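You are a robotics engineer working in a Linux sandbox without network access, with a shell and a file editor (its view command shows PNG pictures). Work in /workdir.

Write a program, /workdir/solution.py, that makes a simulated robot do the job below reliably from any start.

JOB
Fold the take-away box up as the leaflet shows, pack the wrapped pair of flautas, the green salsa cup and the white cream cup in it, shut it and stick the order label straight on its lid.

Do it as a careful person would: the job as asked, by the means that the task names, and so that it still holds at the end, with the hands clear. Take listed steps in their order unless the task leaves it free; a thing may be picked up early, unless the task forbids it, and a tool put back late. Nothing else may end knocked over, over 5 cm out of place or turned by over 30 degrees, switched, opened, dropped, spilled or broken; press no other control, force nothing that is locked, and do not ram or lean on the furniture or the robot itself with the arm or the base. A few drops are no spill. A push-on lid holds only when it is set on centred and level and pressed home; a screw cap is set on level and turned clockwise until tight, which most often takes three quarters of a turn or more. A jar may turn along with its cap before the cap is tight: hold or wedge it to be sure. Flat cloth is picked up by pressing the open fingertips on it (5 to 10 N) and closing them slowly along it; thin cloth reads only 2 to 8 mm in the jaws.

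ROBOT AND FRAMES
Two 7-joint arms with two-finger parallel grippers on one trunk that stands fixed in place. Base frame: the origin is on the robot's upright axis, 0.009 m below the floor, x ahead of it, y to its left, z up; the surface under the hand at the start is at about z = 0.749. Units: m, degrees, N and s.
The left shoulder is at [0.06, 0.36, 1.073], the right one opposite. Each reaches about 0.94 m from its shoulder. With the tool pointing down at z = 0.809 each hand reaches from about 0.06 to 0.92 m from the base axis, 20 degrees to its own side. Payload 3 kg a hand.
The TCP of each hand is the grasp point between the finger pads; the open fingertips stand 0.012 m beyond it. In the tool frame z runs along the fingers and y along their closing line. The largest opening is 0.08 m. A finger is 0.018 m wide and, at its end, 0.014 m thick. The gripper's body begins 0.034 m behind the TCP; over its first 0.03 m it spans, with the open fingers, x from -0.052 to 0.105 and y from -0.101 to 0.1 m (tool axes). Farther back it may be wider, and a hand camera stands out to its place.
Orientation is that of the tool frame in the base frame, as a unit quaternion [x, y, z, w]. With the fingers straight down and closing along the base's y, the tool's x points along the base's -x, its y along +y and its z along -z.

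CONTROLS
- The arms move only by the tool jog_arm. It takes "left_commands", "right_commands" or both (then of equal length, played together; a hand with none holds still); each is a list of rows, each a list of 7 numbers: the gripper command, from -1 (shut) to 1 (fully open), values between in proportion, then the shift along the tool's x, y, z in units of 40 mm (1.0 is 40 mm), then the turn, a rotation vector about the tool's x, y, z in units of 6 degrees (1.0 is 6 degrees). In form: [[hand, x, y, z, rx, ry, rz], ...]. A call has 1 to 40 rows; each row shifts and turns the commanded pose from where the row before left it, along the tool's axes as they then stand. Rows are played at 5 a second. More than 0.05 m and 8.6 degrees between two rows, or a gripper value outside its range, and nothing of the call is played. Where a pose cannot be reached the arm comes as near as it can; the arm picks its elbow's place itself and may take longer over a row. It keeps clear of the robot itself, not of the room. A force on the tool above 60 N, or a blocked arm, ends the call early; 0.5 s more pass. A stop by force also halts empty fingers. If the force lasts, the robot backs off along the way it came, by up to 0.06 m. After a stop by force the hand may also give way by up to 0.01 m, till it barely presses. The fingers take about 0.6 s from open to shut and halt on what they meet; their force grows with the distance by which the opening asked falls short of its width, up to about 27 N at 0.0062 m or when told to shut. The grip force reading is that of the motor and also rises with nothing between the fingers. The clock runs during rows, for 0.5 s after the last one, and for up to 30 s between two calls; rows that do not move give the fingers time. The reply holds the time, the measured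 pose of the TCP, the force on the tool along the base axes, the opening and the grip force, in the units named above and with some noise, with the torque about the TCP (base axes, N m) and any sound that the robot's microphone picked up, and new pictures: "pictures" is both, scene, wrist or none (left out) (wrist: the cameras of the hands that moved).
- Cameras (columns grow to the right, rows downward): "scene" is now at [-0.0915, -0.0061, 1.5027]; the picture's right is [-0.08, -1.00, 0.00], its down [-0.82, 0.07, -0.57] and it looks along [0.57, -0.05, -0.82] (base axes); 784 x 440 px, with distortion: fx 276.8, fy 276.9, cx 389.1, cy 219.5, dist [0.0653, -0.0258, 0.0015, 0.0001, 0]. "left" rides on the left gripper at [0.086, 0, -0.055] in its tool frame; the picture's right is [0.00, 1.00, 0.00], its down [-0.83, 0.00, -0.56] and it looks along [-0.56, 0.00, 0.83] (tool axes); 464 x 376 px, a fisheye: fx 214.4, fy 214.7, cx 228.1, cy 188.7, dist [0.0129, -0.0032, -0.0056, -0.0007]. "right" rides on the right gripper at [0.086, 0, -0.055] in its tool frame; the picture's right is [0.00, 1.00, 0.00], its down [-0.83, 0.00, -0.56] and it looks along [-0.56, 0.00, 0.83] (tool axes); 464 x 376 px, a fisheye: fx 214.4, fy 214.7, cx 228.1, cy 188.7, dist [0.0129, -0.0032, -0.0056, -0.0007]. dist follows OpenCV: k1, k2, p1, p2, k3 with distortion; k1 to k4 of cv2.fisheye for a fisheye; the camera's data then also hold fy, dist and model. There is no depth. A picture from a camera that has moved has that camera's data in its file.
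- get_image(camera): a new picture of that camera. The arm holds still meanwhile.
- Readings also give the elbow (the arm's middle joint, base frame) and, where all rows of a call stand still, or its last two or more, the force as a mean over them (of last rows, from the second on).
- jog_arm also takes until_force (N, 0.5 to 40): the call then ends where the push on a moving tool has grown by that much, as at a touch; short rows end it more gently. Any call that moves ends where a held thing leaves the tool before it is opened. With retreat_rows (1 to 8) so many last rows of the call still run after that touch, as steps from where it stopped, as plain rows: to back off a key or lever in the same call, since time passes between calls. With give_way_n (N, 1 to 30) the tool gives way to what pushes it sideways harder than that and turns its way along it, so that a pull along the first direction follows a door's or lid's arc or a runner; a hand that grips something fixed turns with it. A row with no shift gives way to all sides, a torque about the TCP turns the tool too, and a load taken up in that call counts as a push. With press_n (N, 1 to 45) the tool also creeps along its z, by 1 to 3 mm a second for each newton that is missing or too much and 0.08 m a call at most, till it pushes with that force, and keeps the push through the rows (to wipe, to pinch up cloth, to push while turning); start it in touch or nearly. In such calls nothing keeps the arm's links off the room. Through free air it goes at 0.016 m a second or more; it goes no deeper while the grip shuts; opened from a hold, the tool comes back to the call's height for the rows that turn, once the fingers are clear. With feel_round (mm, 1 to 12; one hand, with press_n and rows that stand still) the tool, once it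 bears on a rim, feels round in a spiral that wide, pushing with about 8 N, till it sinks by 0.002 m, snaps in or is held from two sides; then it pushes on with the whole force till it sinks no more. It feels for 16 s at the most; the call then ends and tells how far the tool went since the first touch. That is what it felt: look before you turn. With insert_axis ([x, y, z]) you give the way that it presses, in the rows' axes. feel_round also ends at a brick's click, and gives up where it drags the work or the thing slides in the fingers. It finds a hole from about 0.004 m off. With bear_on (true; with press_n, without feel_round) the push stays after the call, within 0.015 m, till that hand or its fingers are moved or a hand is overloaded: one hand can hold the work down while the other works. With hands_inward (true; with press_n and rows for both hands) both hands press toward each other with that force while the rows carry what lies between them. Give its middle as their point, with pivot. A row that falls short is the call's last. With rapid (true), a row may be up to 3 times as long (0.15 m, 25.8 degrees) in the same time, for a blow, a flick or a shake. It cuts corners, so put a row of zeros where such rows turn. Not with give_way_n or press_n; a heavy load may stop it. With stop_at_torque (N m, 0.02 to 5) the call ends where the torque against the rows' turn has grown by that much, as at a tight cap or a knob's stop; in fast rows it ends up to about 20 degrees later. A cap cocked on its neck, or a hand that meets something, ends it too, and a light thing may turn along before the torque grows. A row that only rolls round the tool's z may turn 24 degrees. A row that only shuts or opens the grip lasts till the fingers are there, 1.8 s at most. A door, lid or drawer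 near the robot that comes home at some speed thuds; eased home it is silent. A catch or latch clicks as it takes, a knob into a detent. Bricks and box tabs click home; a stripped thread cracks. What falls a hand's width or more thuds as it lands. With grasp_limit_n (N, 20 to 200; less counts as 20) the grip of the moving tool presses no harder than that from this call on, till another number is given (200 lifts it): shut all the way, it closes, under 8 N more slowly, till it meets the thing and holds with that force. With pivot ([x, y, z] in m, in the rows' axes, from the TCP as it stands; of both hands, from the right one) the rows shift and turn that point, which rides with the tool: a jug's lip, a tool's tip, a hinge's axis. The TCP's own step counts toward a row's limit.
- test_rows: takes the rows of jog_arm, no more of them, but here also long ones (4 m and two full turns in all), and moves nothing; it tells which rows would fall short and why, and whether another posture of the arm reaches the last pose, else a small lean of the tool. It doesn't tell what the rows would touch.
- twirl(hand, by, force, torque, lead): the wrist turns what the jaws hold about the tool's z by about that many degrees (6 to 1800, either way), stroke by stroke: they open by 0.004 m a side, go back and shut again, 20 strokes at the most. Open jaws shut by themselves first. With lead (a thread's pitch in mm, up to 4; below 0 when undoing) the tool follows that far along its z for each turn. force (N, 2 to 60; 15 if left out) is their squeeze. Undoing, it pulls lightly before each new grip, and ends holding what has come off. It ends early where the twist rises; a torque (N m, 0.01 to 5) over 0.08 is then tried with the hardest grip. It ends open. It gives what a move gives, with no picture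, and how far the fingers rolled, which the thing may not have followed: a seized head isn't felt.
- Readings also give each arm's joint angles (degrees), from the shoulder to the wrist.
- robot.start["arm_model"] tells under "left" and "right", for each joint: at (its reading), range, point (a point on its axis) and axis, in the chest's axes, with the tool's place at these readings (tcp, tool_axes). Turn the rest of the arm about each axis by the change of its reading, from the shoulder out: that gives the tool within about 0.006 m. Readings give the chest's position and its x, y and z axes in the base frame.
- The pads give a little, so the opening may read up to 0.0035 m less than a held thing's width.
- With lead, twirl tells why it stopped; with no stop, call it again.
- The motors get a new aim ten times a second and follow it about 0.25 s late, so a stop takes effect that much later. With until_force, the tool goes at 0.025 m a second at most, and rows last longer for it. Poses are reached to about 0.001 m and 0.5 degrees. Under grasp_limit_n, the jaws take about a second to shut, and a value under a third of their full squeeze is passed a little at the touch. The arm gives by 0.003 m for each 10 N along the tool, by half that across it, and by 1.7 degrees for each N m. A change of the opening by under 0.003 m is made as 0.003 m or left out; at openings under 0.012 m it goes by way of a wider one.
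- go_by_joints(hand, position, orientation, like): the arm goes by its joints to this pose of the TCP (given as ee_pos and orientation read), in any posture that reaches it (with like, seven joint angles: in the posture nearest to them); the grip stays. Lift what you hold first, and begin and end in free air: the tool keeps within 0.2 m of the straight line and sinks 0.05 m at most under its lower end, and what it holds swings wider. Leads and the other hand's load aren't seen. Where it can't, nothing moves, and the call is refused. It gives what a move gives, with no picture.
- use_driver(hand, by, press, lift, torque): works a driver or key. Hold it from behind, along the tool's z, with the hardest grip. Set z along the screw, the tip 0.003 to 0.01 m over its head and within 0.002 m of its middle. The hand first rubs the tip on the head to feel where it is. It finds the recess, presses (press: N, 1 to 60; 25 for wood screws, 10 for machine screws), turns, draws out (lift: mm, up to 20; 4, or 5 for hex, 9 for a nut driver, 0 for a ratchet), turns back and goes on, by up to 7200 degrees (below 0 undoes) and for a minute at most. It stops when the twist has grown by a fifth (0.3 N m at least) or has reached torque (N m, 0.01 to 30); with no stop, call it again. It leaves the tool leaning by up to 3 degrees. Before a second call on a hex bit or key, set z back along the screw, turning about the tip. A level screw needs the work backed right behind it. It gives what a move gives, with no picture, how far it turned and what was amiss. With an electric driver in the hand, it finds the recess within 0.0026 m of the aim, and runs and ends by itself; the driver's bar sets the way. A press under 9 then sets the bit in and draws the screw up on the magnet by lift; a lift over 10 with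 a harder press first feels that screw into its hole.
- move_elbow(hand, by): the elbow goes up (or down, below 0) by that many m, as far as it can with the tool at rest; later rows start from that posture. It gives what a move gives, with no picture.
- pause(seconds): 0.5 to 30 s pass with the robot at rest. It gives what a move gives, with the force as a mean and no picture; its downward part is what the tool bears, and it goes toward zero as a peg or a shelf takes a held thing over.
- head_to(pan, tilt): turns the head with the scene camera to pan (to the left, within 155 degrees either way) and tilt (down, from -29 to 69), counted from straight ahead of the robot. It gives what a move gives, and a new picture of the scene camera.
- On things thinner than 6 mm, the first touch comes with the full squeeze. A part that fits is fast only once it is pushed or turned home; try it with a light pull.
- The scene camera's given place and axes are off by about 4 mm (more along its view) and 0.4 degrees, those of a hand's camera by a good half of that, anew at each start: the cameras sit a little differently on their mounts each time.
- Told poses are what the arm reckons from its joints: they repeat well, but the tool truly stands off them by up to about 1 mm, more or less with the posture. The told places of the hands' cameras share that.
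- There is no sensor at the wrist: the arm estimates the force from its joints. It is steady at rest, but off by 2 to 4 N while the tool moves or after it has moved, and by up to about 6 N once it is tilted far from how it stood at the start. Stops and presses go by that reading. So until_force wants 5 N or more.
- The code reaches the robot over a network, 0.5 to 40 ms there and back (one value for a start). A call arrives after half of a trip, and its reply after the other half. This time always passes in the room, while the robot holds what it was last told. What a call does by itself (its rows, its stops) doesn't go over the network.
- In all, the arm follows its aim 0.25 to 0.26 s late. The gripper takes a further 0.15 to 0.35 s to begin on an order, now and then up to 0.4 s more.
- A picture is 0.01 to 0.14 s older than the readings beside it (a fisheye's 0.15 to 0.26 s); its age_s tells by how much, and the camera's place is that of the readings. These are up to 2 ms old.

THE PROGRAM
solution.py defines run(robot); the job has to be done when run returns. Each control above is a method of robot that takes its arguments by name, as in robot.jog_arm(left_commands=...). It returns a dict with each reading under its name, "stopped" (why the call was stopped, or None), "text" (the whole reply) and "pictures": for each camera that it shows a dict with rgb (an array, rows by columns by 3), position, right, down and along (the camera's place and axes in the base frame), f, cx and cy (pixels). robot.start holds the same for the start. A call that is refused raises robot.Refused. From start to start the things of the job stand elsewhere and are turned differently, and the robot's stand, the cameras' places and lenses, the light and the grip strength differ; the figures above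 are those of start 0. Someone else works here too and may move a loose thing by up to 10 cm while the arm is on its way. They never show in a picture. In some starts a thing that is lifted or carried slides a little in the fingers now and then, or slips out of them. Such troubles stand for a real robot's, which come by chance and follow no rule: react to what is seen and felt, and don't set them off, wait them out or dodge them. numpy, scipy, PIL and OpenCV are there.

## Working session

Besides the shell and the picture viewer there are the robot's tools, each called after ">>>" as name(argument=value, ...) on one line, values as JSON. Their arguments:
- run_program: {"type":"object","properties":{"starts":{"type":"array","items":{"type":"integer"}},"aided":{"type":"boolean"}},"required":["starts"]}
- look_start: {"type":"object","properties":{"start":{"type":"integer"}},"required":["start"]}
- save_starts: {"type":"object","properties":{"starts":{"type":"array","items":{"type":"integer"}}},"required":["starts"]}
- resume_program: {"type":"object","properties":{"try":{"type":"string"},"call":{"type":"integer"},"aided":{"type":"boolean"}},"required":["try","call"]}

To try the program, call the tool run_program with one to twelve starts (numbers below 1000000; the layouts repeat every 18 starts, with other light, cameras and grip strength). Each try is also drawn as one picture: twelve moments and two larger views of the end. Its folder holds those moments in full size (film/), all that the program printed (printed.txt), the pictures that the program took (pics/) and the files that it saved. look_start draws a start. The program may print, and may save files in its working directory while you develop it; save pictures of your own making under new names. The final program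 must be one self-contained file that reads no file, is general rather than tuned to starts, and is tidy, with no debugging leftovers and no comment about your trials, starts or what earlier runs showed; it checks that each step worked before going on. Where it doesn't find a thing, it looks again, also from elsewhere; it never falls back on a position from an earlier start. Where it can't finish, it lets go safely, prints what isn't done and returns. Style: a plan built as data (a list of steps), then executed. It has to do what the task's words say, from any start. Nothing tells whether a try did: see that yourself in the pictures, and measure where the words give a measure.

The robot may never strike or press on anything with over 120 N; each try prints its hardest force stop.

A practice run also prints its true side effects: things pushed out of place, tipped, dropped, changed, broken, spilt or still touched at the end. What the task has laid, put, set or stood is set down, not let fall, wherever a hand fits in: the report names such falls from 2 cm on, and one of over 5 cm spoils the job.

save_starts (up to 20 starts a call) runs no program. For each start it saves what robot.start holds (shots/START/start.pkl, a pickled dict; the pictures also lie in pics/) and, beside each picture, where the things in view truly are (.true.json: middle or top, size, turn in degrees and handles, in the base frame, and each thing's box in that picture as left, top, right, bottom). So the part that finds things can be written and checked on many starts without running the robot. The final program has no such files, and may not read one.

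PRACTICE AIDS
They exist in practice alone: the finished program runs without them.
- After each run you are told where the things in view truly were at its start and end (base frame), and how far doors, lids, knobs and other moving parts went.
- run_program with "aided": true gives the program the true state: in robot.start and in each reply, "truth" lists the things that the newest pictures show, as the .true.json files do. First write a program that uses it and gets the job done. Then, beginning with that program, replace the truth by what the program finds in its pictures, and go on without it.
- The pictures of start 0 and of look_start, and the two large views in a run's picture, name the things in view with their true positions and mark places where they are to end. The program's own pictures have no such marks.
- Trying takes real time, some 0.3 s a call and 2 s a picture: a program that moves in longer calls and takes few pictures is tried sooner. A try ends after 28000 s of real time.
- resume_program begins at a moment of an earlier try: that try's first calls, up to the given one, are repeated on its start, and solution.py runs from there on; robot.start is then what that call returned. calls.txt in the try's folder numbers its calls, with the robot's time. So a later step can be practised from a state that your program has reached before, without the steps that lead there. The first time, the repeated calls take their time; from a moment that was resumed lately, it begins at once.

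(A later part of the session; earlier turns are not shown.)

```bash
cd /workdir && wc -l src/*.py dev/*.py
```

```text
    12 src/a_head.py
   224 src/b_motion.py
    52 src/c_box.py
   221 src/d_sight.py
   133 src/e_find.py
   124 src/f_aims.py
   469 src/g_job.py
    41 src/h_plan.py
    20 dev/att.py
     9 dev/build.py
    23 dev/cam.py
    22 dev/clr.py
    34 dev/cols.py
    60 dev/devtail.py
   143 dev/fake.py
    30 dev/fitnull.py
    23 dev/gik.py
     8 dev/jl.py
    26 dev/kin.py
    23 dev/lib0.py
    47 dev/lib1.py
    81 dev/lib2.py
    16 dev/mont.py
    13 dev/over.py
    37 dev/r1.py
    13 dev/r2.py
    13 dev/r3.py
    18 dev/r4.py
   134 dev/tail2.py
    37 dev/vt.py
  2106 total
```

```bash
cd /workdir && cat src/a_head.py src/b_motion.py src/c_box.py
```

```text
"""Folds the take-away box, packs it, shuts it and labels it.

Lengths are in mm and angles in degrees. The box frame has its origin on the table
under the middle of the box's floor, u (x) toward the lid, v (y) to the left, z up.
"""
import re

import cv2
import numpy as np
from scipy import ndimage, optimize
from scipy.spatial.transform import Rotation


# ---------------------------------------------------------------- poses and motion

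LEFT, RIGHT = 1, -1
NAME = {LEFT: 'left', RIGHT: 'right'}
SHOULDER = {LEFT: np.array([60.0, 360.0]), RIGHT: np.array([60.0, -360.0])}
TIP = 12.0
DOWN = np.diag([-1.0, 1.0, -1.0])
MIRROR = np.diag([1.0, -1.0, 1.0])


class Trouble(Exception):
    """A step did not go as planned."""


def sin(angle):
    return np.sin(np.radians(angle))


def cos(angle):
    return np.cos(np.radians(angle))


def wrap(angle, period=360.0):
    return (angle + period / 2) % period - period / 2


def rx(a):
    return np.array([[1, 0, 0], [0, cos(a), -sin(a)], [0, sin(a), cos(a)]])


def ry(a):
    return np.array([[cos(a), 0, sin(a)], [0, 1, 0], [-sin(a), 0, cos(a)]])


def rz(a):
    return np.array([[cos(a), -sin(a), 0], [sin(a), cos(a), 0], [0, 0, 1]])


def turn_between(a, b):
    """The rotation vector, in a's axes, that turns a into b."""
    return Rotation.from_matrix(a.T @ b).as_rotvec(degrees=True)


class Aim:
    """A place for a point of the hand, with the hand's attitude and opening.

    The attitude is the turn from the upright hand that has its camera toward -x.
    The point is given in tool axes from the middle between the fingertips.
    """

    def __init__(self, place, attitude, opening=0.0, point=(0, 0, 0)):
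        self.place = np.array(place, float)
        self.attitude = attitude
        self.opening = opening
        self.point = np.array(point, float)

    @property
    def axes(self):
        return self.attitude @ DOWN

    def at(self, point):
        return self.place + self.axes @ (np.array(point, float) - self.point)

    def but(self, shift=(0, 0, 0), back=0.0, opening=None):
        """The same aim, shifted, drawn back along the fingers or opened otherwise."""
        return Aim(self.place + shift - back * self.axes[:, 2], self.attitude,
                   self.opening if opening is None else opening, self.point)

    def turned(self, turn, about):
        return Aim(turn @ (self.place - about) + about, turn @ self.attitude, self.opening, self.point)

    def on(self, side):
        """This aim, written for the right side, on the given side."""
        if side == RIGHT:
            return self
        return Aim(MIRROR @ self.place, MIRROR @ self.attitude @ MIRROR, self.opening, MIRROR @ self.point)


class Frame:
    """An upright frame on the table."""

    def __init__(self, x, y, z, yaw):
        self.origin = np.array([x, y, z], float)
        self.yaw = float(yaw)

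    def to_base(self, points):
        return np.asarray(points, float) @ rz(self.yaw).T + self.origin

    def from_base(self, points):
        return (np.asarray(points, float) - self.origin) @ rz(self.yaw)

    def gap(self, other):
        """How far a point 60 mm from the origin may move on the way to the other frame."""
        return np.linalg.norm(self.origin - other.origin) + 60 * abs(sin(self.yaw - other.yaw))

    def aim(self, aim):
        return Aim(self.to_base(aim.place), rz(self.yaw) @ aim.attitude, aim.opening, aim.point)


BASE = Frame(0, 0, 0, 0)


def lean_and_yaw(attitude, side):
    """Splits an attitude into a lean and a yaw within the wrist's range on that side."""
    up = attitude[:, 2]
    axis = np.array([-up[1], up[0], 0.0])
    lean = axis * np.arctan2(np.hypot(*up[:2]), up[2]) / max(np.hypot(*up[:2]), 1e-9)
    rest = Rotation.from_rotvec(-lean).as_matrix() @ attitude
    return lean, wrap(np.degrees(np.arctan2(rest[1, 0], rest[0, 0])) + 45 * side) - 45 * side


def row(start, end):
    """The jog row that leads from one aim to the next."""
    shift = (end.at((0, 0, -TIP)) - start.at((0, 0, -TIP))) @ start.axes
    return [end.opening / 40 - 1, *(shift / 40), *(turn_between(start.axes, end.axes) / 6)]


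def between(side, start, end, count, ease=False):
    """So many evenly spaced aims from start to end. With ease the opening changes evenly too."""
    (lean0, yaw0), (lean1, yaw1) = lean_and_yaw(start.attitude, side), lean_and_yaw(end.attitude, side)
    origin, opening = start.at(end.point), start.opening if ease else end.opening
    return [Aim(origin + share * (end.place - origin),
                Rotation.from_rotvec(lean0 + share * (lean1 - lean0)).as_matrix() @ rz(yaw0 + share * (yaw1 - yaw0)),
                opening + share * (end.opening - opening), end.point) for share in np.arange(1, count + 1) / count]


def row_count(side, start, end, speed, ease):
    way = max(np.linalg.norm(end.place - start.at(end.point)), ease * abs(end.opening - start.opening))
    count = max(1, int(np.ceil(way / (speed / 5))))
    while True:
        aims = [start] + between(side, start, end, count)
        rows = np.array([row(a, b) for a, b in zip(aims, aims[1:])])
        if np.linalg.norm(rows[:, 1:4], axis=1).max() < 1.15 and np.linalg.norm(rows[:, 4:], axis=1).max() < 1.35:
            return count
        count += 1


class Arms:
    """Plays lists of aims as rows, and keeps the commanded poses and the last readings."""

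    def __init__(self, robot):
        self.robot = robot
        self.reading = robot.start
        self.clicks = 0
        self.aim = {side: self.measured(side, min(self.width(side), 80.0)) for side in NAME}

    def measured(self, side, opening=None):
        axes = Rotation.from_quat(self.reading[NAME[side] + '_orientation']).as_matrix()
        place = 1000 * np.array(self.reading[NAME[side] + '_ee_pos']) + TIP * axes[:, 2]
        return Aim(place, axes @ DOWN, self.aim[side].opening if opening is None else opening)

    def width(self, side):
        return 1000 * self.reading[NAME[side] + '_gripper_width']

    def force(self, side):
        return np.array(self.reading.get(NAME[side] + '_mean force', self.reading[NAME[side] + '_force']))

    def take(self, reply):
        """Keeps a reply's readings and tells why its call was stopped, if it was."""
        self.reading = reply
        self.clicks += sum(line.count('click') for line in reply['text'].splitlines() if line.startswith('heard'))
        return reply['stopped']

    def rest(self, seconds):
        self.take(self.robot.pause(seconds=seconds))

    def steps(self, paths, speed, ease=False):
        """One aim a row for each hand, so that the hands pass their aims in step."""
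        paths = {side: [self.aim[side]] + path for side, path in paths.items()}
        steps = {side: [] for side in paths}
        for i in range(max(map(len, paths.values())) - 1):
            legs = {side: (path[min(i, len(path) - 1)], path[min(i + 1, len(path) - 1)]) for side, path in paths.items()}
            count = max(row_count(side, *leg, speed, ease) for side, leg in legs.items())
            for side, leg in legs.items():
                steps[side] += between(side, *leg, count, ease)
        if ease:  # the fingers lag behind the arm, so they get their orders a row early
            steps = {side: [a.but(opening=b.opening) for a, b in zip(aims, aims[1:] + aims[-1:])]
                     for side, aims in steps.items()}
        return steps

    def arrive(self, side, aims):
        """Notes the commanded pose. Rows are relative, so it is taken from the readings where it may have strayed."""
        aim, now = aims[-1], self.measured(side, aims[-1].opening)
        way, miss = (np.linalg.norm(now.place - other.at((0, 0, 0))) for other in (self.aim[side], aim))
        fell_short = re.search(NAME[side] + ' hand out of reach', self.reading['text'])
        free = np.linalg.norm(self.force(side)) < 6
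        strayed = miss > 1.2 or np.linalg.norm(turn_between(aim.axes, now.axes)) > 0.8
        self.aim[side] = now if strayed and (free and way > 80 or fell_short and (free or miss > 8)) else aim

    def move(self, paths, frame=BASE, speed=240.0, wait=0, ease=False, **options):
        """Leads the hands through their lists of aims. Tells whether a touch ended it."""
        steps = self.steps({side: [frame.aim(aim) for aim in path] for side, path in paths.items()}, speed, ease)
        steps = {side: aims + aims[-1:] * wait for side, aims in steps.items()}
        while any(steps.values()):
            commands = {NAME[side] + '_commands': [row(a, b) for a, b in zip([self.aim[side]] + aims, aims[:40])]
                        for side, aims in steps.items()}
            stop = self.take(self.robot.jog_arm(**commands, **options))
            if not stop:
                for side, aims in steps.items():
                    self.arrive(side, aims[:40])
                steps = {side: aims[40:] for side, aims in steps.items()}
                continue
            asked, self.aim = self.aim, {side: self.measured(side, min(self.width(side), 80.0)) for side in NAME}
            for side in NAME:
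                self.aim[side].opening = steps.get(side, [asked[side]])[-1].opening
            if 'until_force' in options and 'as much as was asked' in stop:
                return True
            if 'left the tool' not in stop:
                raise Trouble(stop)
            # Card that slides between open fingers is reported as lost; the grips are checked by their width.
            done = int(re.search(r'row (\d+)', stop).group(1)) if 'row ' in stop else 40
            rest = {side: steps[side][done:] or steps[side][-1:] if side in steps else [asked[side]] for side in NAME}
            steps = self.steps(rest, max(speed, 60.0))
        return False

    def settle_arm(self, side, aim, like):
        """Takes the hand to an aim by the arm's joints, into a posture like the given one."""
        stop = self.take(self.robot.go_by_joints(
            hand=NAME[side], position=(aim.at((0, 0, -TIP)) / 1000).tolist(),
            orientation=Rotation.from_matrix(aim.axes).as_quat().tolist(), like=like))
        self.aim[side] = self.measured(side)
        if stop:
            raise Trouble(stop)

# ---------------------------------------------------------------- the box's cut

CARD = 2.6
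HALF_DEPTH, HALF_WIDTH, WALL = 61.5, 98.3, 63.0


def cut_pattern():
    """The panels of the flat blank: name -> (parent, point on the crease, crease axis, outline)."""
    def both_sides(half):
        return half + [(u, -v) for u, v in reversed(half)]

    def both_ends(half):
        return half + [(-u, v) for u, v in reversed(half)]

    panels = {
        'floor': (None, None, None, both_sides([(-61.5, 98.3), (61.5, 98.3)])),
        'front': ('floor', (-61.5, 0), (0, 1), both_sides([(-114.5, 3), (-118, 8), (-124.5, 10), (-124.5, 95), (-61.5, 95)])),
        'back': ('floor', (61.5, 0), (0, -1), both_sides([(61.5, 95), (124.5, 95)])),
        'lid': ('back', (124.5, 0), (0, -1), both_sides([(124.5, 87), (244, 87)])),
        'tuck': ('lid', (244, 0), (0, -1), both_sides([(244, 81), (284, 81), (294, 76), (300, 65)])),
    }
    ear = [(63.5, 95), (63.5, 150), (105, 150), (119, 127), (121, 95)]
    wing = [(127.5, 87), (131, 100), (137, 110), (147, 120), (160, 130), (177, 140), (218, 140), (237, 87)]
    for side, name in NAME.items():
        for panel, parent, crease, outline in (
                ('front ear', 'front', 95, [(-u, v) for u, v in ear]),
                ('back ear', 'back', 95, ear),
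                ('wing', 'lid', 87, wing),
                ('outer', 'floor', 98.3, both_ends([(61.5, 98.3), (61.5, 161.3)])),
                ('top', name + ' outer', 161.3, both_ends([(58, 161.3), (58, 168)])),
                ('inner', name + ' top', 168, both_ends([(58, 168), (55.5, 227.5)]))):
            panels[f'{name} {panel}'] = (parent, (0, side * crease), (side, 0), [(u, side * v) for u, v in outline])
    return panels


PANELS = cut_pattern()


def folded(angles, skin=0.0):
    """The panels' outlines in the box frame, so far off the card's middle, with the creases bent by these angles."""
    placed, outlines = {}, []
    for name, (parent, crease, axis, outline) in PANELS.items():
        turn, shift = np.eye(3), np.array([0, 0, CARD / 2])
        if parent:
            bend = ry(axis[1] * angles.get(name, 0)) if axis[1] else rx(axis[0] * angles.get(name, 0))
            turn, shift = placed[parent]
            turn, shift = turn @ bend, shift + turn @ (np.eye(3) - bend) @ (*crease, 0)
        placed[name] = turn, shift
        outlines.append(np.array(outline, float) @ turn[:, :2].T + shift + skin * turn[:, 2])
    return outlines
```

```bash
cd /workdir && cat src/d_sight.py src/e_find.py
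```

```text
# ---------------------------------------------------------------- pictures

def ramp(value, low, high):
    return np.clip((value - low) / (high - low), 0, 1)


def rectangle(x0, x1, y0, y1, z=0.0):
    return np.array([(x0, y0, z), (x1, y0, z), (x1, y1, z), (x0, y1, z)], float)


def disc(radius, z=0.0):
    angles = np.arange(0, 360, 10)
    return np.stack([radius * cos(angles), radius * sin(angles), np.full(len(angles), z)], 1)


def hand_blocks(opening):
    """Point clouds, in tool axes from the fingertips, whose hulls enclose a hand."""
    def block(xs, ys, ups):
        return np.array([(x, y, -up) for x in xs for y in ys for up in ups], float)

    half = opening / 2
    parts = [block((-20, 19), (y, y + 26), (47, 110)) for y in range(-104, 104, 26)]
    for s in (-1, 1):
        parts.append(np.vstack([block((-11, 11), (s * (half - 2), s * (half + 15)), (-2,)),
                                block((-12, 12), (s * (half - 2), s * (half + 28)), (35, 50))]))
    return parts, [block((-55, 45), (-45, 45), (50, 280)), block((30, 112), (-18, 18), (55, 110))]


class View:
    """A picture with its camera. The mount holds the camera's shift and turn from its told place."""

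    def __init__(self, camera, picture, mount, hands):
        self.camera, self.lens, self.mount = camera, picture, mount
        self.rgb = cv2.GaussianBlur(np.asarray(picture['rgb'], np.float32), (0, 0), 0.7)
        self.position = 1000 * np.asarray(picture['position'], float)
        self.axes = np.array([picture['right'], picture['down'], picture['along']], float)
        self.paints = {}
        rows, columns = np.indices(self.rgb.shape[:2])
        inside = np.hypot(columns - picture['cx'], rows - picture['cy']) < picture['f'] * 1.06
        self.clear = np.float32(inside | (picture['model'] != 'fisheye'))
        for name, hand in hands.items():
            near, far = hand_blocks(hand.opening)
            for part in near if name == camera else near + far:
                points = hand.place + part @ hand.axes.T
                if np.all((points - self.position) @ self.axes[2] > -20):
                    cv2.fillConvexPoly(self.clear, cv2.convexHull(np.int32(self.project(points))), 0.0)

    def project(self, points, mount=None):
        mount = self.mount if mount is None else mount
        ray = (np.asarray(points, float) - self.position) @ self.axes.T - mount[:3]
        x, y, z = np.moveaxis(ray - np.cross(np.radians(mount[3:]), ray), -1, 0)
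        k = self.lens['dist']
        if self.lens['model'] == 'fisheye':
            r = np.hypot(x, y) + 1e-9
            angle = np.arctan2(r, z)
            scale = angle * np.polyval([*k[::-1], 1], np.minimum(angle, 1.3) ** 2) / r
            x, y = x * scale, y * scale
        else:
            z = np.maximum(z, np.hypot(x, y) / 20 + 1e-6)
            x, y = x / z, y / z
            r2 = np.minimum(x * x + y * y, 3.0)
            scale = np.polyval([k[4], k[1], k[0], 1], r2) + 2 * k[2] * y + 2 * k[3] * x
            x, y = x * scale + k[3] * r2, y * scale + k[2] * r2
        return np.stack([self.lens['f'] * x + self.lens['cx'], self.lens['fy'] * y + self.lens['cy']], -1)

    def paint(self, name):
        """How much each pixel is of the named colour, from 0 to 1."""
        if name not in self.paints:
            self.paints[name] = np.float32(PAINTS[name](*np.moveaxis(self.rgb + 4, -1, 0)))
        return self.paints[name]

    def plan(self, image, grid):
        """The image as seen at a grid of points, and where it is known."""
        pixels = self.project(grid)
        return sample(image, pixels), sample(self.clear, pixels)


def sample(image, pixels):
    return cv2.remap(image, np.float32(pixels[..., 0]), np.float32(pixels[..., 1]), cv2.INTER_LINEAR)


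def greyness(r, g, b):
    return np.minimum(np.minimum(r, g), b) / np.maximum(np.maximum(r, g), b)


def roughness(image):
    return cv2.blur(np.abs(image - cv2.GaussianBlur(image, (0, 0), 4)), (9, 9))


PAINTS = {
    'green': lambda r, g, b: ramp(1 - np.maximum(r, b) / g, 0.05, 0.15),
    'lime': lambda r, g, b: ramp(g / r, 0.9, 1.0) * ramp(1 - b / g, 0.12, 0.28) * ramp(r / b, 1.0, 1.15),
    'pink': lambda r, g, b: ramp(r / g, 1.2, 1.35) * ramp((r - g) / np.maximum(r - b, 1), 0.68, 0.8),
    'orange': lambda r, g, b: ramp(1 - b / r, 0.38, 0.6) * ramp(g / b, 1.15, 1.35) * ramp(r / g, 1.1, 1.25),
    'white': lambda r, g, b: ramp(greyness(r, g, b), 0.72, 0.86) * ramp(g, 60, 200),
    'pale': lambda r, g, b: ramp(g / np.maximum(r, b), 0.8, 0.95) * ramp(r, 60, 130),
    'checked': lambda r, g, b: ramp(roughness(g / r), 0.04, 0.1) * ramp(cv2.blur(r / np.maximum(g, b), (9, 9)), 1.05, 1.15),
    'grey': lambda r, g, b: ramp(greyness(r + 25, g + 25, b + 25), 0.68, 0.9),
    'light': lambda r, g, b: np.minimum(np.minimum(r, g), b) / 255,
}


def level_grid(middle, reach, cell):
    """Points of a level plane around the middle; rows run along x, columns along y."""
    xs, ys = (cell * np.arange(-(n // cell), n // cell + 1) for n in np.broadcast_to(reach, 2))
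    return np.stack([*np.meshgrid(xs, ys, indexing='ij'), np.zeros((len(xs), len(ys)))], -1) + middle


def scan(views, pattern, middle, reach, yaws=(0,), cell=2.0):
    """Slides and turns a pattern over a level plane. Gives the best frame and its score.

    The pattern lists (paint, polygons, margin, weight): the polygons are to show the paint,
    and a margin around them is not.
    """
    size = cell * np.ceil(max(np.linalg.norm(np.vstack(polygons), axis=1).max() + margin
                              for _, polygons, margin, _ in pattern) / cell)
    places, grid = level_grid(middle, reach, cell), level_grid(middle, np.add(reach, size), cell)
    eye = np.mean([view.position for view in views], 0) - middle
    maps = {}
    for paint in {part[0] for part in pattern}:
        seen, known = np.swapaxes([view.plan(view.paint(paint), grid) for view in views], 0, 1)
        maps[paint] = ((seen * known).sum(0) + 0.003) / (known.sum(0) + 0.01)
    best = (None, -np.inf)
    for yaw in yaws:
        scores = 0
        for paint, polygons, margin, weight in pattern:
            outside = np.ones((2 * round(size / cell) + 1,) * 2, np.uint8)
            for polygon in polygons:
                rays = polygon @ rz(yaw).T - eye
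                flat = eye - rays * eye[2] / np.minimum(rays[:, 2:], -eye[2] / 4)
                cv2.fillPoly(outside, [np.int32(np.round((flat[:, 1::-1] + size) / cell * 16))], 0, shift=4)
            distance = cell * cv2.distanceTransform(outside, cv2.DIST_L2, 5)
            inner, ring = distance == 0, (distance > 0) & (distance <= margin)
            template = np.float32(inner / inner.sum() - ring / max(ring.sum(), 1))
            scores = scores + weight * cv2.matchTemplate(maps[paint], template, cv2.TM_CCORR)
        if scores.max() > best[1]:
            best = Frame(*places[np.unravel_index(scores.argmax(), scores.shape)], yaw), float(scores.max())
    return best


def trace(view, polygons, paint, reach):
    """Follows the outline of some polygons in a picture and finds the edge that is near it.

    Gives for each find its blend of the polygons' corners, the edge's pixel and the normal,
    and how many places were tried.
    """
    corners = np.vstack(polygons)
    ends = np.cumsum([len(polygon) for polygon in polygons])
    following = np.concatenate([np.roll(ring, -1) for ring in np.split(np.arange(len(corners)), ends[:-1])])
    counts = np.ceil(np.linalg.norm(corners[following] - corners, axis=1) / 7 + 1e-6).astype(int)
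    first = np.repeat(np.arange(len(corners)), counts)
    starts = np.concatenate([np.arange(n) / n for n in counts])[:, None]
    own, rise = np.eye(len(corners))[first], np.eye(len(corners))[following[first]] - np.eye(len(corners))[first]
    blend = own + (starts + 0.5 / counts[first, None]) * rise
    begins, pixels = view.project((own + starts * rise) @ corners), view.project(blend @ corners)
    normals = (pixels - begins)[:, ::-1] * (1, -1)
    normals /= np.linalg.norm(normals, axis=1, keepdims=True) + 1e-9

    cover = np.zeros([3 * n for n in view.clear.shape], np.uint8)
    for ring in np.split(begins, np.cumsum(counts)[ends[:-1] - 1]):
        cv2.fillPoly(cover, [np.int32(np.round(ring * 24))], 255, shift=3)
    near = sample(cover, 3 * (pixels[:, None] + np.array([-5, -3, -0.7, 0.7, 3, 5])[:, None] * normals[:, None])) > 127
    outward, inward = near[:, :2].all(1) & ~near[:, 3:].any(1), near[:, 4:].all(1) & ~near[:, :3].any(1)
    normals[inward] *= -1
    offsets = np.arange(-reach - 3, reach + 3.1, 0.5)
    lines = pixels[:, None] + offsets[:, None] * normals[:, None]
    known = ndimage.minimum_filter1d(sample(view.clear, lines), 13) > 0.99
    tried = (outward | inward) & known[:, len(offsets) // 2]

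    colours = sample(view.rgb, lines)
    if paint:
        shares = sample(view.paint(paint), lines)
        steps = (shares[:, :-12] + shares[:, 4:-8] - shares[:, 8:-4] - shares[:, 12:]) / 2
    else:
        steps = np.sqrt(np.linalg.norm(np.log((colours[:, 3:-9] + 20) / (colours[:, 9:-3] + 20)), axis=2)) * 1.5
    steps = steps * known[:, 6:-6]
    pick = np.argmax(steps * (1 - 0.3 * np.abs(offsets[6:-6]) / reach), 1)
    each = np.arange(len(pick))
    window = colours[each[:, None], pick[:, None] + np.arange(13)]
    contrast = window[:, 0] - window[:, -1]
    mix = np.einsum('ijk,ik->ij', window - window[:, -1:], contrast) / (np.sum(contrast ** 2, 1, keepdims=True) + 1e-6)
    edges = pixels + (offsets[pick] + 0.5 * (np.clip(mix, 0, 1).sum(1) - 0.5))[:, None] * normals
    found = tried & (steps[each, pick] > 0.4)
    return blend[found], edges[found], normals[found], int(tried.sum())


class Fit:
    """Fits a shape's outline to the edges in some pictures.

    The shape makes polygons from the values; the slack tells how far each value may be off.
    It finds the values, their spread and the share of the outline that lies on an edge.
    The mounts of the cameras named in adjust are fitted too.
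    """

    def __init__(self, views, shape, guess, slack, paint=None, reaches=(14, 8, 4, 3), adjust=()):
        count = len(guess)
        prior = np.concatenate([guess, np.zeros(6 * len(adjust))])
        slack = np.concatenate([slack, np.tile([2, 2, 3, 0.2, 0.2, 0.2], len(adjust))])
        change = np.zeros(len(prior))

        def misses(change):
            values = prior + slack * change
            corners = np.vstack(shape(values[:count]))
            mounts = dict(zip(adjust, values[count:].reshape(-1, 6)))
            return np.concatenate([np.sum((view.project(blend @ corners, mounts.get(view.camera)) - edges) * normals, 1)
                                   for view, (blend, edges, normals, _) in zip(views, finds)])

        for reach in reaches:
            finds = [trace(view, shape((prior + slack * change)[:count]), paint, reach) for view in views]
            for _ in range(4):
                miss = misses(change)
                slopes = np.stack([(misses(change + 1e-3 * unit) - miss) / 1e-3 for unit in np.eye(len(change))], 1)
                weighted = slopes.T / (1 + (miss / (0.3 * reach)) ** 2) / max(4, reach)
                firmness = weighted @ slopes + np.eye(len(change))
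                change = change - np.linalg.solve(firmness, weighted @ miss + change)
        values = prior + slack * change
        self.values, self.mounts = values[:count], dict(zip(adjust, values[count:].reshape(-1, 6)))
        self.spread = (slack * np.sqrt(np.diag(np.linalg.inv(firmness))))[:count]
        self.share = np.sum(np.abs(misses(change)) < 2) / max(sum(find[3] for find in finds), 20)


# ---------------------------------------------------------------- finding the things

BOARD, FOOD_HEIGHT, FEEDER_HEIGHT = 8.0, 25.0, 75.0
FLAUTAS, SALSA, CREAM = 'flautas', 'salsa cup', 'cream cup'
LABEL = rectangle(-57, 57, -38, 38)
FEEDER = rectangle(-34, 85, -60, 60)
FLAUTA_ENDS = [rectangle(-64, -32, -24, 24), rectangle(32, 64, -24, 24)]
PATTERNS = {
    'label': [('grey', [LABEL, FEEDER, FEEDER - (0, 0, FEEDER_HEIGHT)], 30, 0.5), ('light', [LABEL], 14, 1.0)],
    'board': [('pink', [rectangle(-86, 86, -101, 101)], 20, 1.0)],
    FLAUTAS: [('orange', FLAUTA_ENDS, 9, 0.6), ('checked', [rectangle(-25, 25, -25, 25, 8)], 14, 0.5)],
    SALSA: [('lime', [disc(27)], 9, 0.7), ('lime', [disc(17)], 0, -0.4), ('white', [disc(18)], 8, 0.3),
            ('pale', [disc(27)], 9, 0.3)],
    CREAM: [('white', [disc(27)], 9, 1.0), ('lime', [disc(27)], 0, -1.5)],
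}


def box_faces(frame, angles):
    return [frame.to_base(face) for skin in (-CARD / 2, CARD / 2) for face in folded(angles, skin)]


def find_table_edge(views, height):
    """A frame on the table's near edge, with x into the table: the straight step in colour that all views share."""
    grid = level_grid((345, -50, height), (165, 330), 3.0)
    steps, weights = 0, 0.5
    for view in views:
        colours, known = view.plan(np.log(view.rgb + 30), grid)
        step, known = colours[4:] - colours[:-4], known[4:] * known[:-4]
        steps, weights = steps + known * np.minimum(np.linalg.norm(step, axis=2) + step[..., 0], 0.5), weights + known
    steps, across = np.float32(steps / weights), grid[0, :, 1] - grid[0, :, 1].mean()
    best = (None, 0.15)
    for yaw in np.arange(-15, 15.1, 0.5):
        rows = np.arange(len(steps))[:, None] - across * np.tan(np.radians(yaw)) / 3
        along = sample(steps, np.stack([np.indices(rows.shape)[1], rows], -1))
        scores = ndimage.uniform_filter1d(np.percentile(along, 25, axis=1), 3)
        if scores.max() > best[1]:
            best = Frame(*grid[scores.argmax() + 2].mean(0), yaw), scores.max()
    return best[0]


def rim(polygon):
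    """Points all along a polygon's outline."""
    return np.vstack(np.linspace(polygon, np.roll(polygon, -1, 0), 40))


class Eyes:
    """Takes pictures and keeps what they told about the things."""

    def __init__(self, robot, arms):
        self.robot, self.arms = robot, arms
        self.mounts = {camera: np.zeros(6) for camera in ('scene', 'left', 'right')}
        self.box, self.creases = None, {}
        self.label, self.board, self.food = None, None, {}

    def views_in(self, reply):
        hands = {name: self.arms.measured(side, self.arms.width(side)) for side, name in NAME.items()}
        return [View(camera, picture, self.mounts[camera], hands) for camera, picture in reply['pictures'].items()]

    def look(self, *cameras):
        self.arms.rest(0.5)
        return [view for camera in cameras for view in self.views_in(self.robot.get_image(camera=camera))]

    def find_blank(self, views):
        frame, score = scan(views, [('green', folded({}), 25, 1)], (500, 0, 745), (300, 450), range(-180, 180, 5), 5.0)
        if score < 0.6:
            raise Trouble('the flat box is not to be seen')
        self.box = frame
        self.gauge([view for view in views if view.camera != 'scene'], 15)

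    def gauge(self, views, height_slack):
        """Fits the flat blank and the mounts of the hand cameras to views from several sides."""
        fit = Fit(views, lambda values: box_faces(Frame(*values), {}), [*self.box.origin, self.box.yaw],
                  [20, 20, height_slack, 6], 'green', adjust=('left', 'right'))
        if fit.share < 0.8:
            raise Trouble('the views of the flat box do not agree')
        self.box = Frame(*fit.values)
        for camera, mount in fit.mounts.items():
            self.mounts[camera][:] = mount

    def find_box(self, views, *loose):
        """Measures the box's place and the angles of the named creases. Tells how far the place was off."""
        def shape(values):
            return box_faces(Frame(*values[:2], old.origin[2], values[2]), {**self.creases, **dict(zip(loose, values[3:]))})

        def fit_from(frame):
            return Fit(views, shape, [*frame.origin[:2], frame.yaw, *[self.creases.get(name, 0) for name in loose]],
                       [10, 10, 4] + [12] * len(loose), 'green')

        old = self.box
        fit = fit_from(old)
        if fit.share < 0.8:
            faces = folded(self.creases)
            lift = (0, 0, np.vstack(faces)[:, 2].mean())
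            frame, _ = scan(views[:1], [('green', [face - lift for face in faces], 25, 1)], old.origin + lift, 130,
                            old.yaw + np.arange(-45, 46, 5), 4.0)
            fit = max(fit, fit_from(frame), key=lambda f: f.share)
        if fit.share < 0.5:
            raise Trouble('the box does not look as it should')
        self.box = Frame(*fit.values[:2], old.origin[2], fit.values[2])
        self.creases.update(zip(loose, fit.values[3:]))
        return self.box.gap(old)

    def find_board(self, views, middle, reach):
        """The corners of the board that the food lies on."""
        def shape(values):
            x, y, yaw, length, width = values
            return [Frame(x, y, middle[2], yaw).to_base(rectangle(-length, length, -width, width, z)) for z in (0, -BOARD)]

        frame, score = scan(views, PATTERNS['board'], middle, reach, range(-90, 90, 6), 5.0)
        if score > 0.25:
            fit = Fit(views, shape, [*frame.origin[:2], frame.yaw, 86, 101], [15, 15, 6, 10, 10], 'pink', (24, 14, 8, 4))
            return shape(fit.values)[0]

    def find_food(self, views, name, middle, reach):
        """The frame of a piece of food, with the origin under its middle, at the given middle's height."""
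        lift = (0, 0, 0.6 * FOOD_HEIGHT if name == FLAUTAS else FOOD_HEIGHT)
        frame, score = scan(views, PATTERNS[name], np.add(middle, lift), reach, range(-90, 90, 6) if name == FLAUTAS else (0,))
        if score < 0.33:
            return None
        frame, _ = scan(views, PATTERNS[name], frame.origin, 8, frame.yaw + np.arange(-6, 7) if name == FLAUTAS else (0,), 1.0)
        return Frame(*(frame.origin - lift), frame.yaw)

    def find_label(self, views, middle, reach):
        """The frame of the label on its feeder, with x toward its far end."""
        frame, score = scan(views, PATTERNS['label'], middle, reach, range(-72, 73, 4), 4.0)
        return frame if score > 0.35 else None

    def fit_label(self, views, frame):
        fit = Fit(views, lambda values: [Frame(*values[:2], frame.origin[2], values[2]).to_base(LABEL)],
                  [*frame.origin[:2], frame.yaw], [8, 8, 5], reaches=(10, 5, 3))
        return Frame(*fit.values[:2], frame.origin[2], fit.values[2]) if fit.share > 0.4 else None
```

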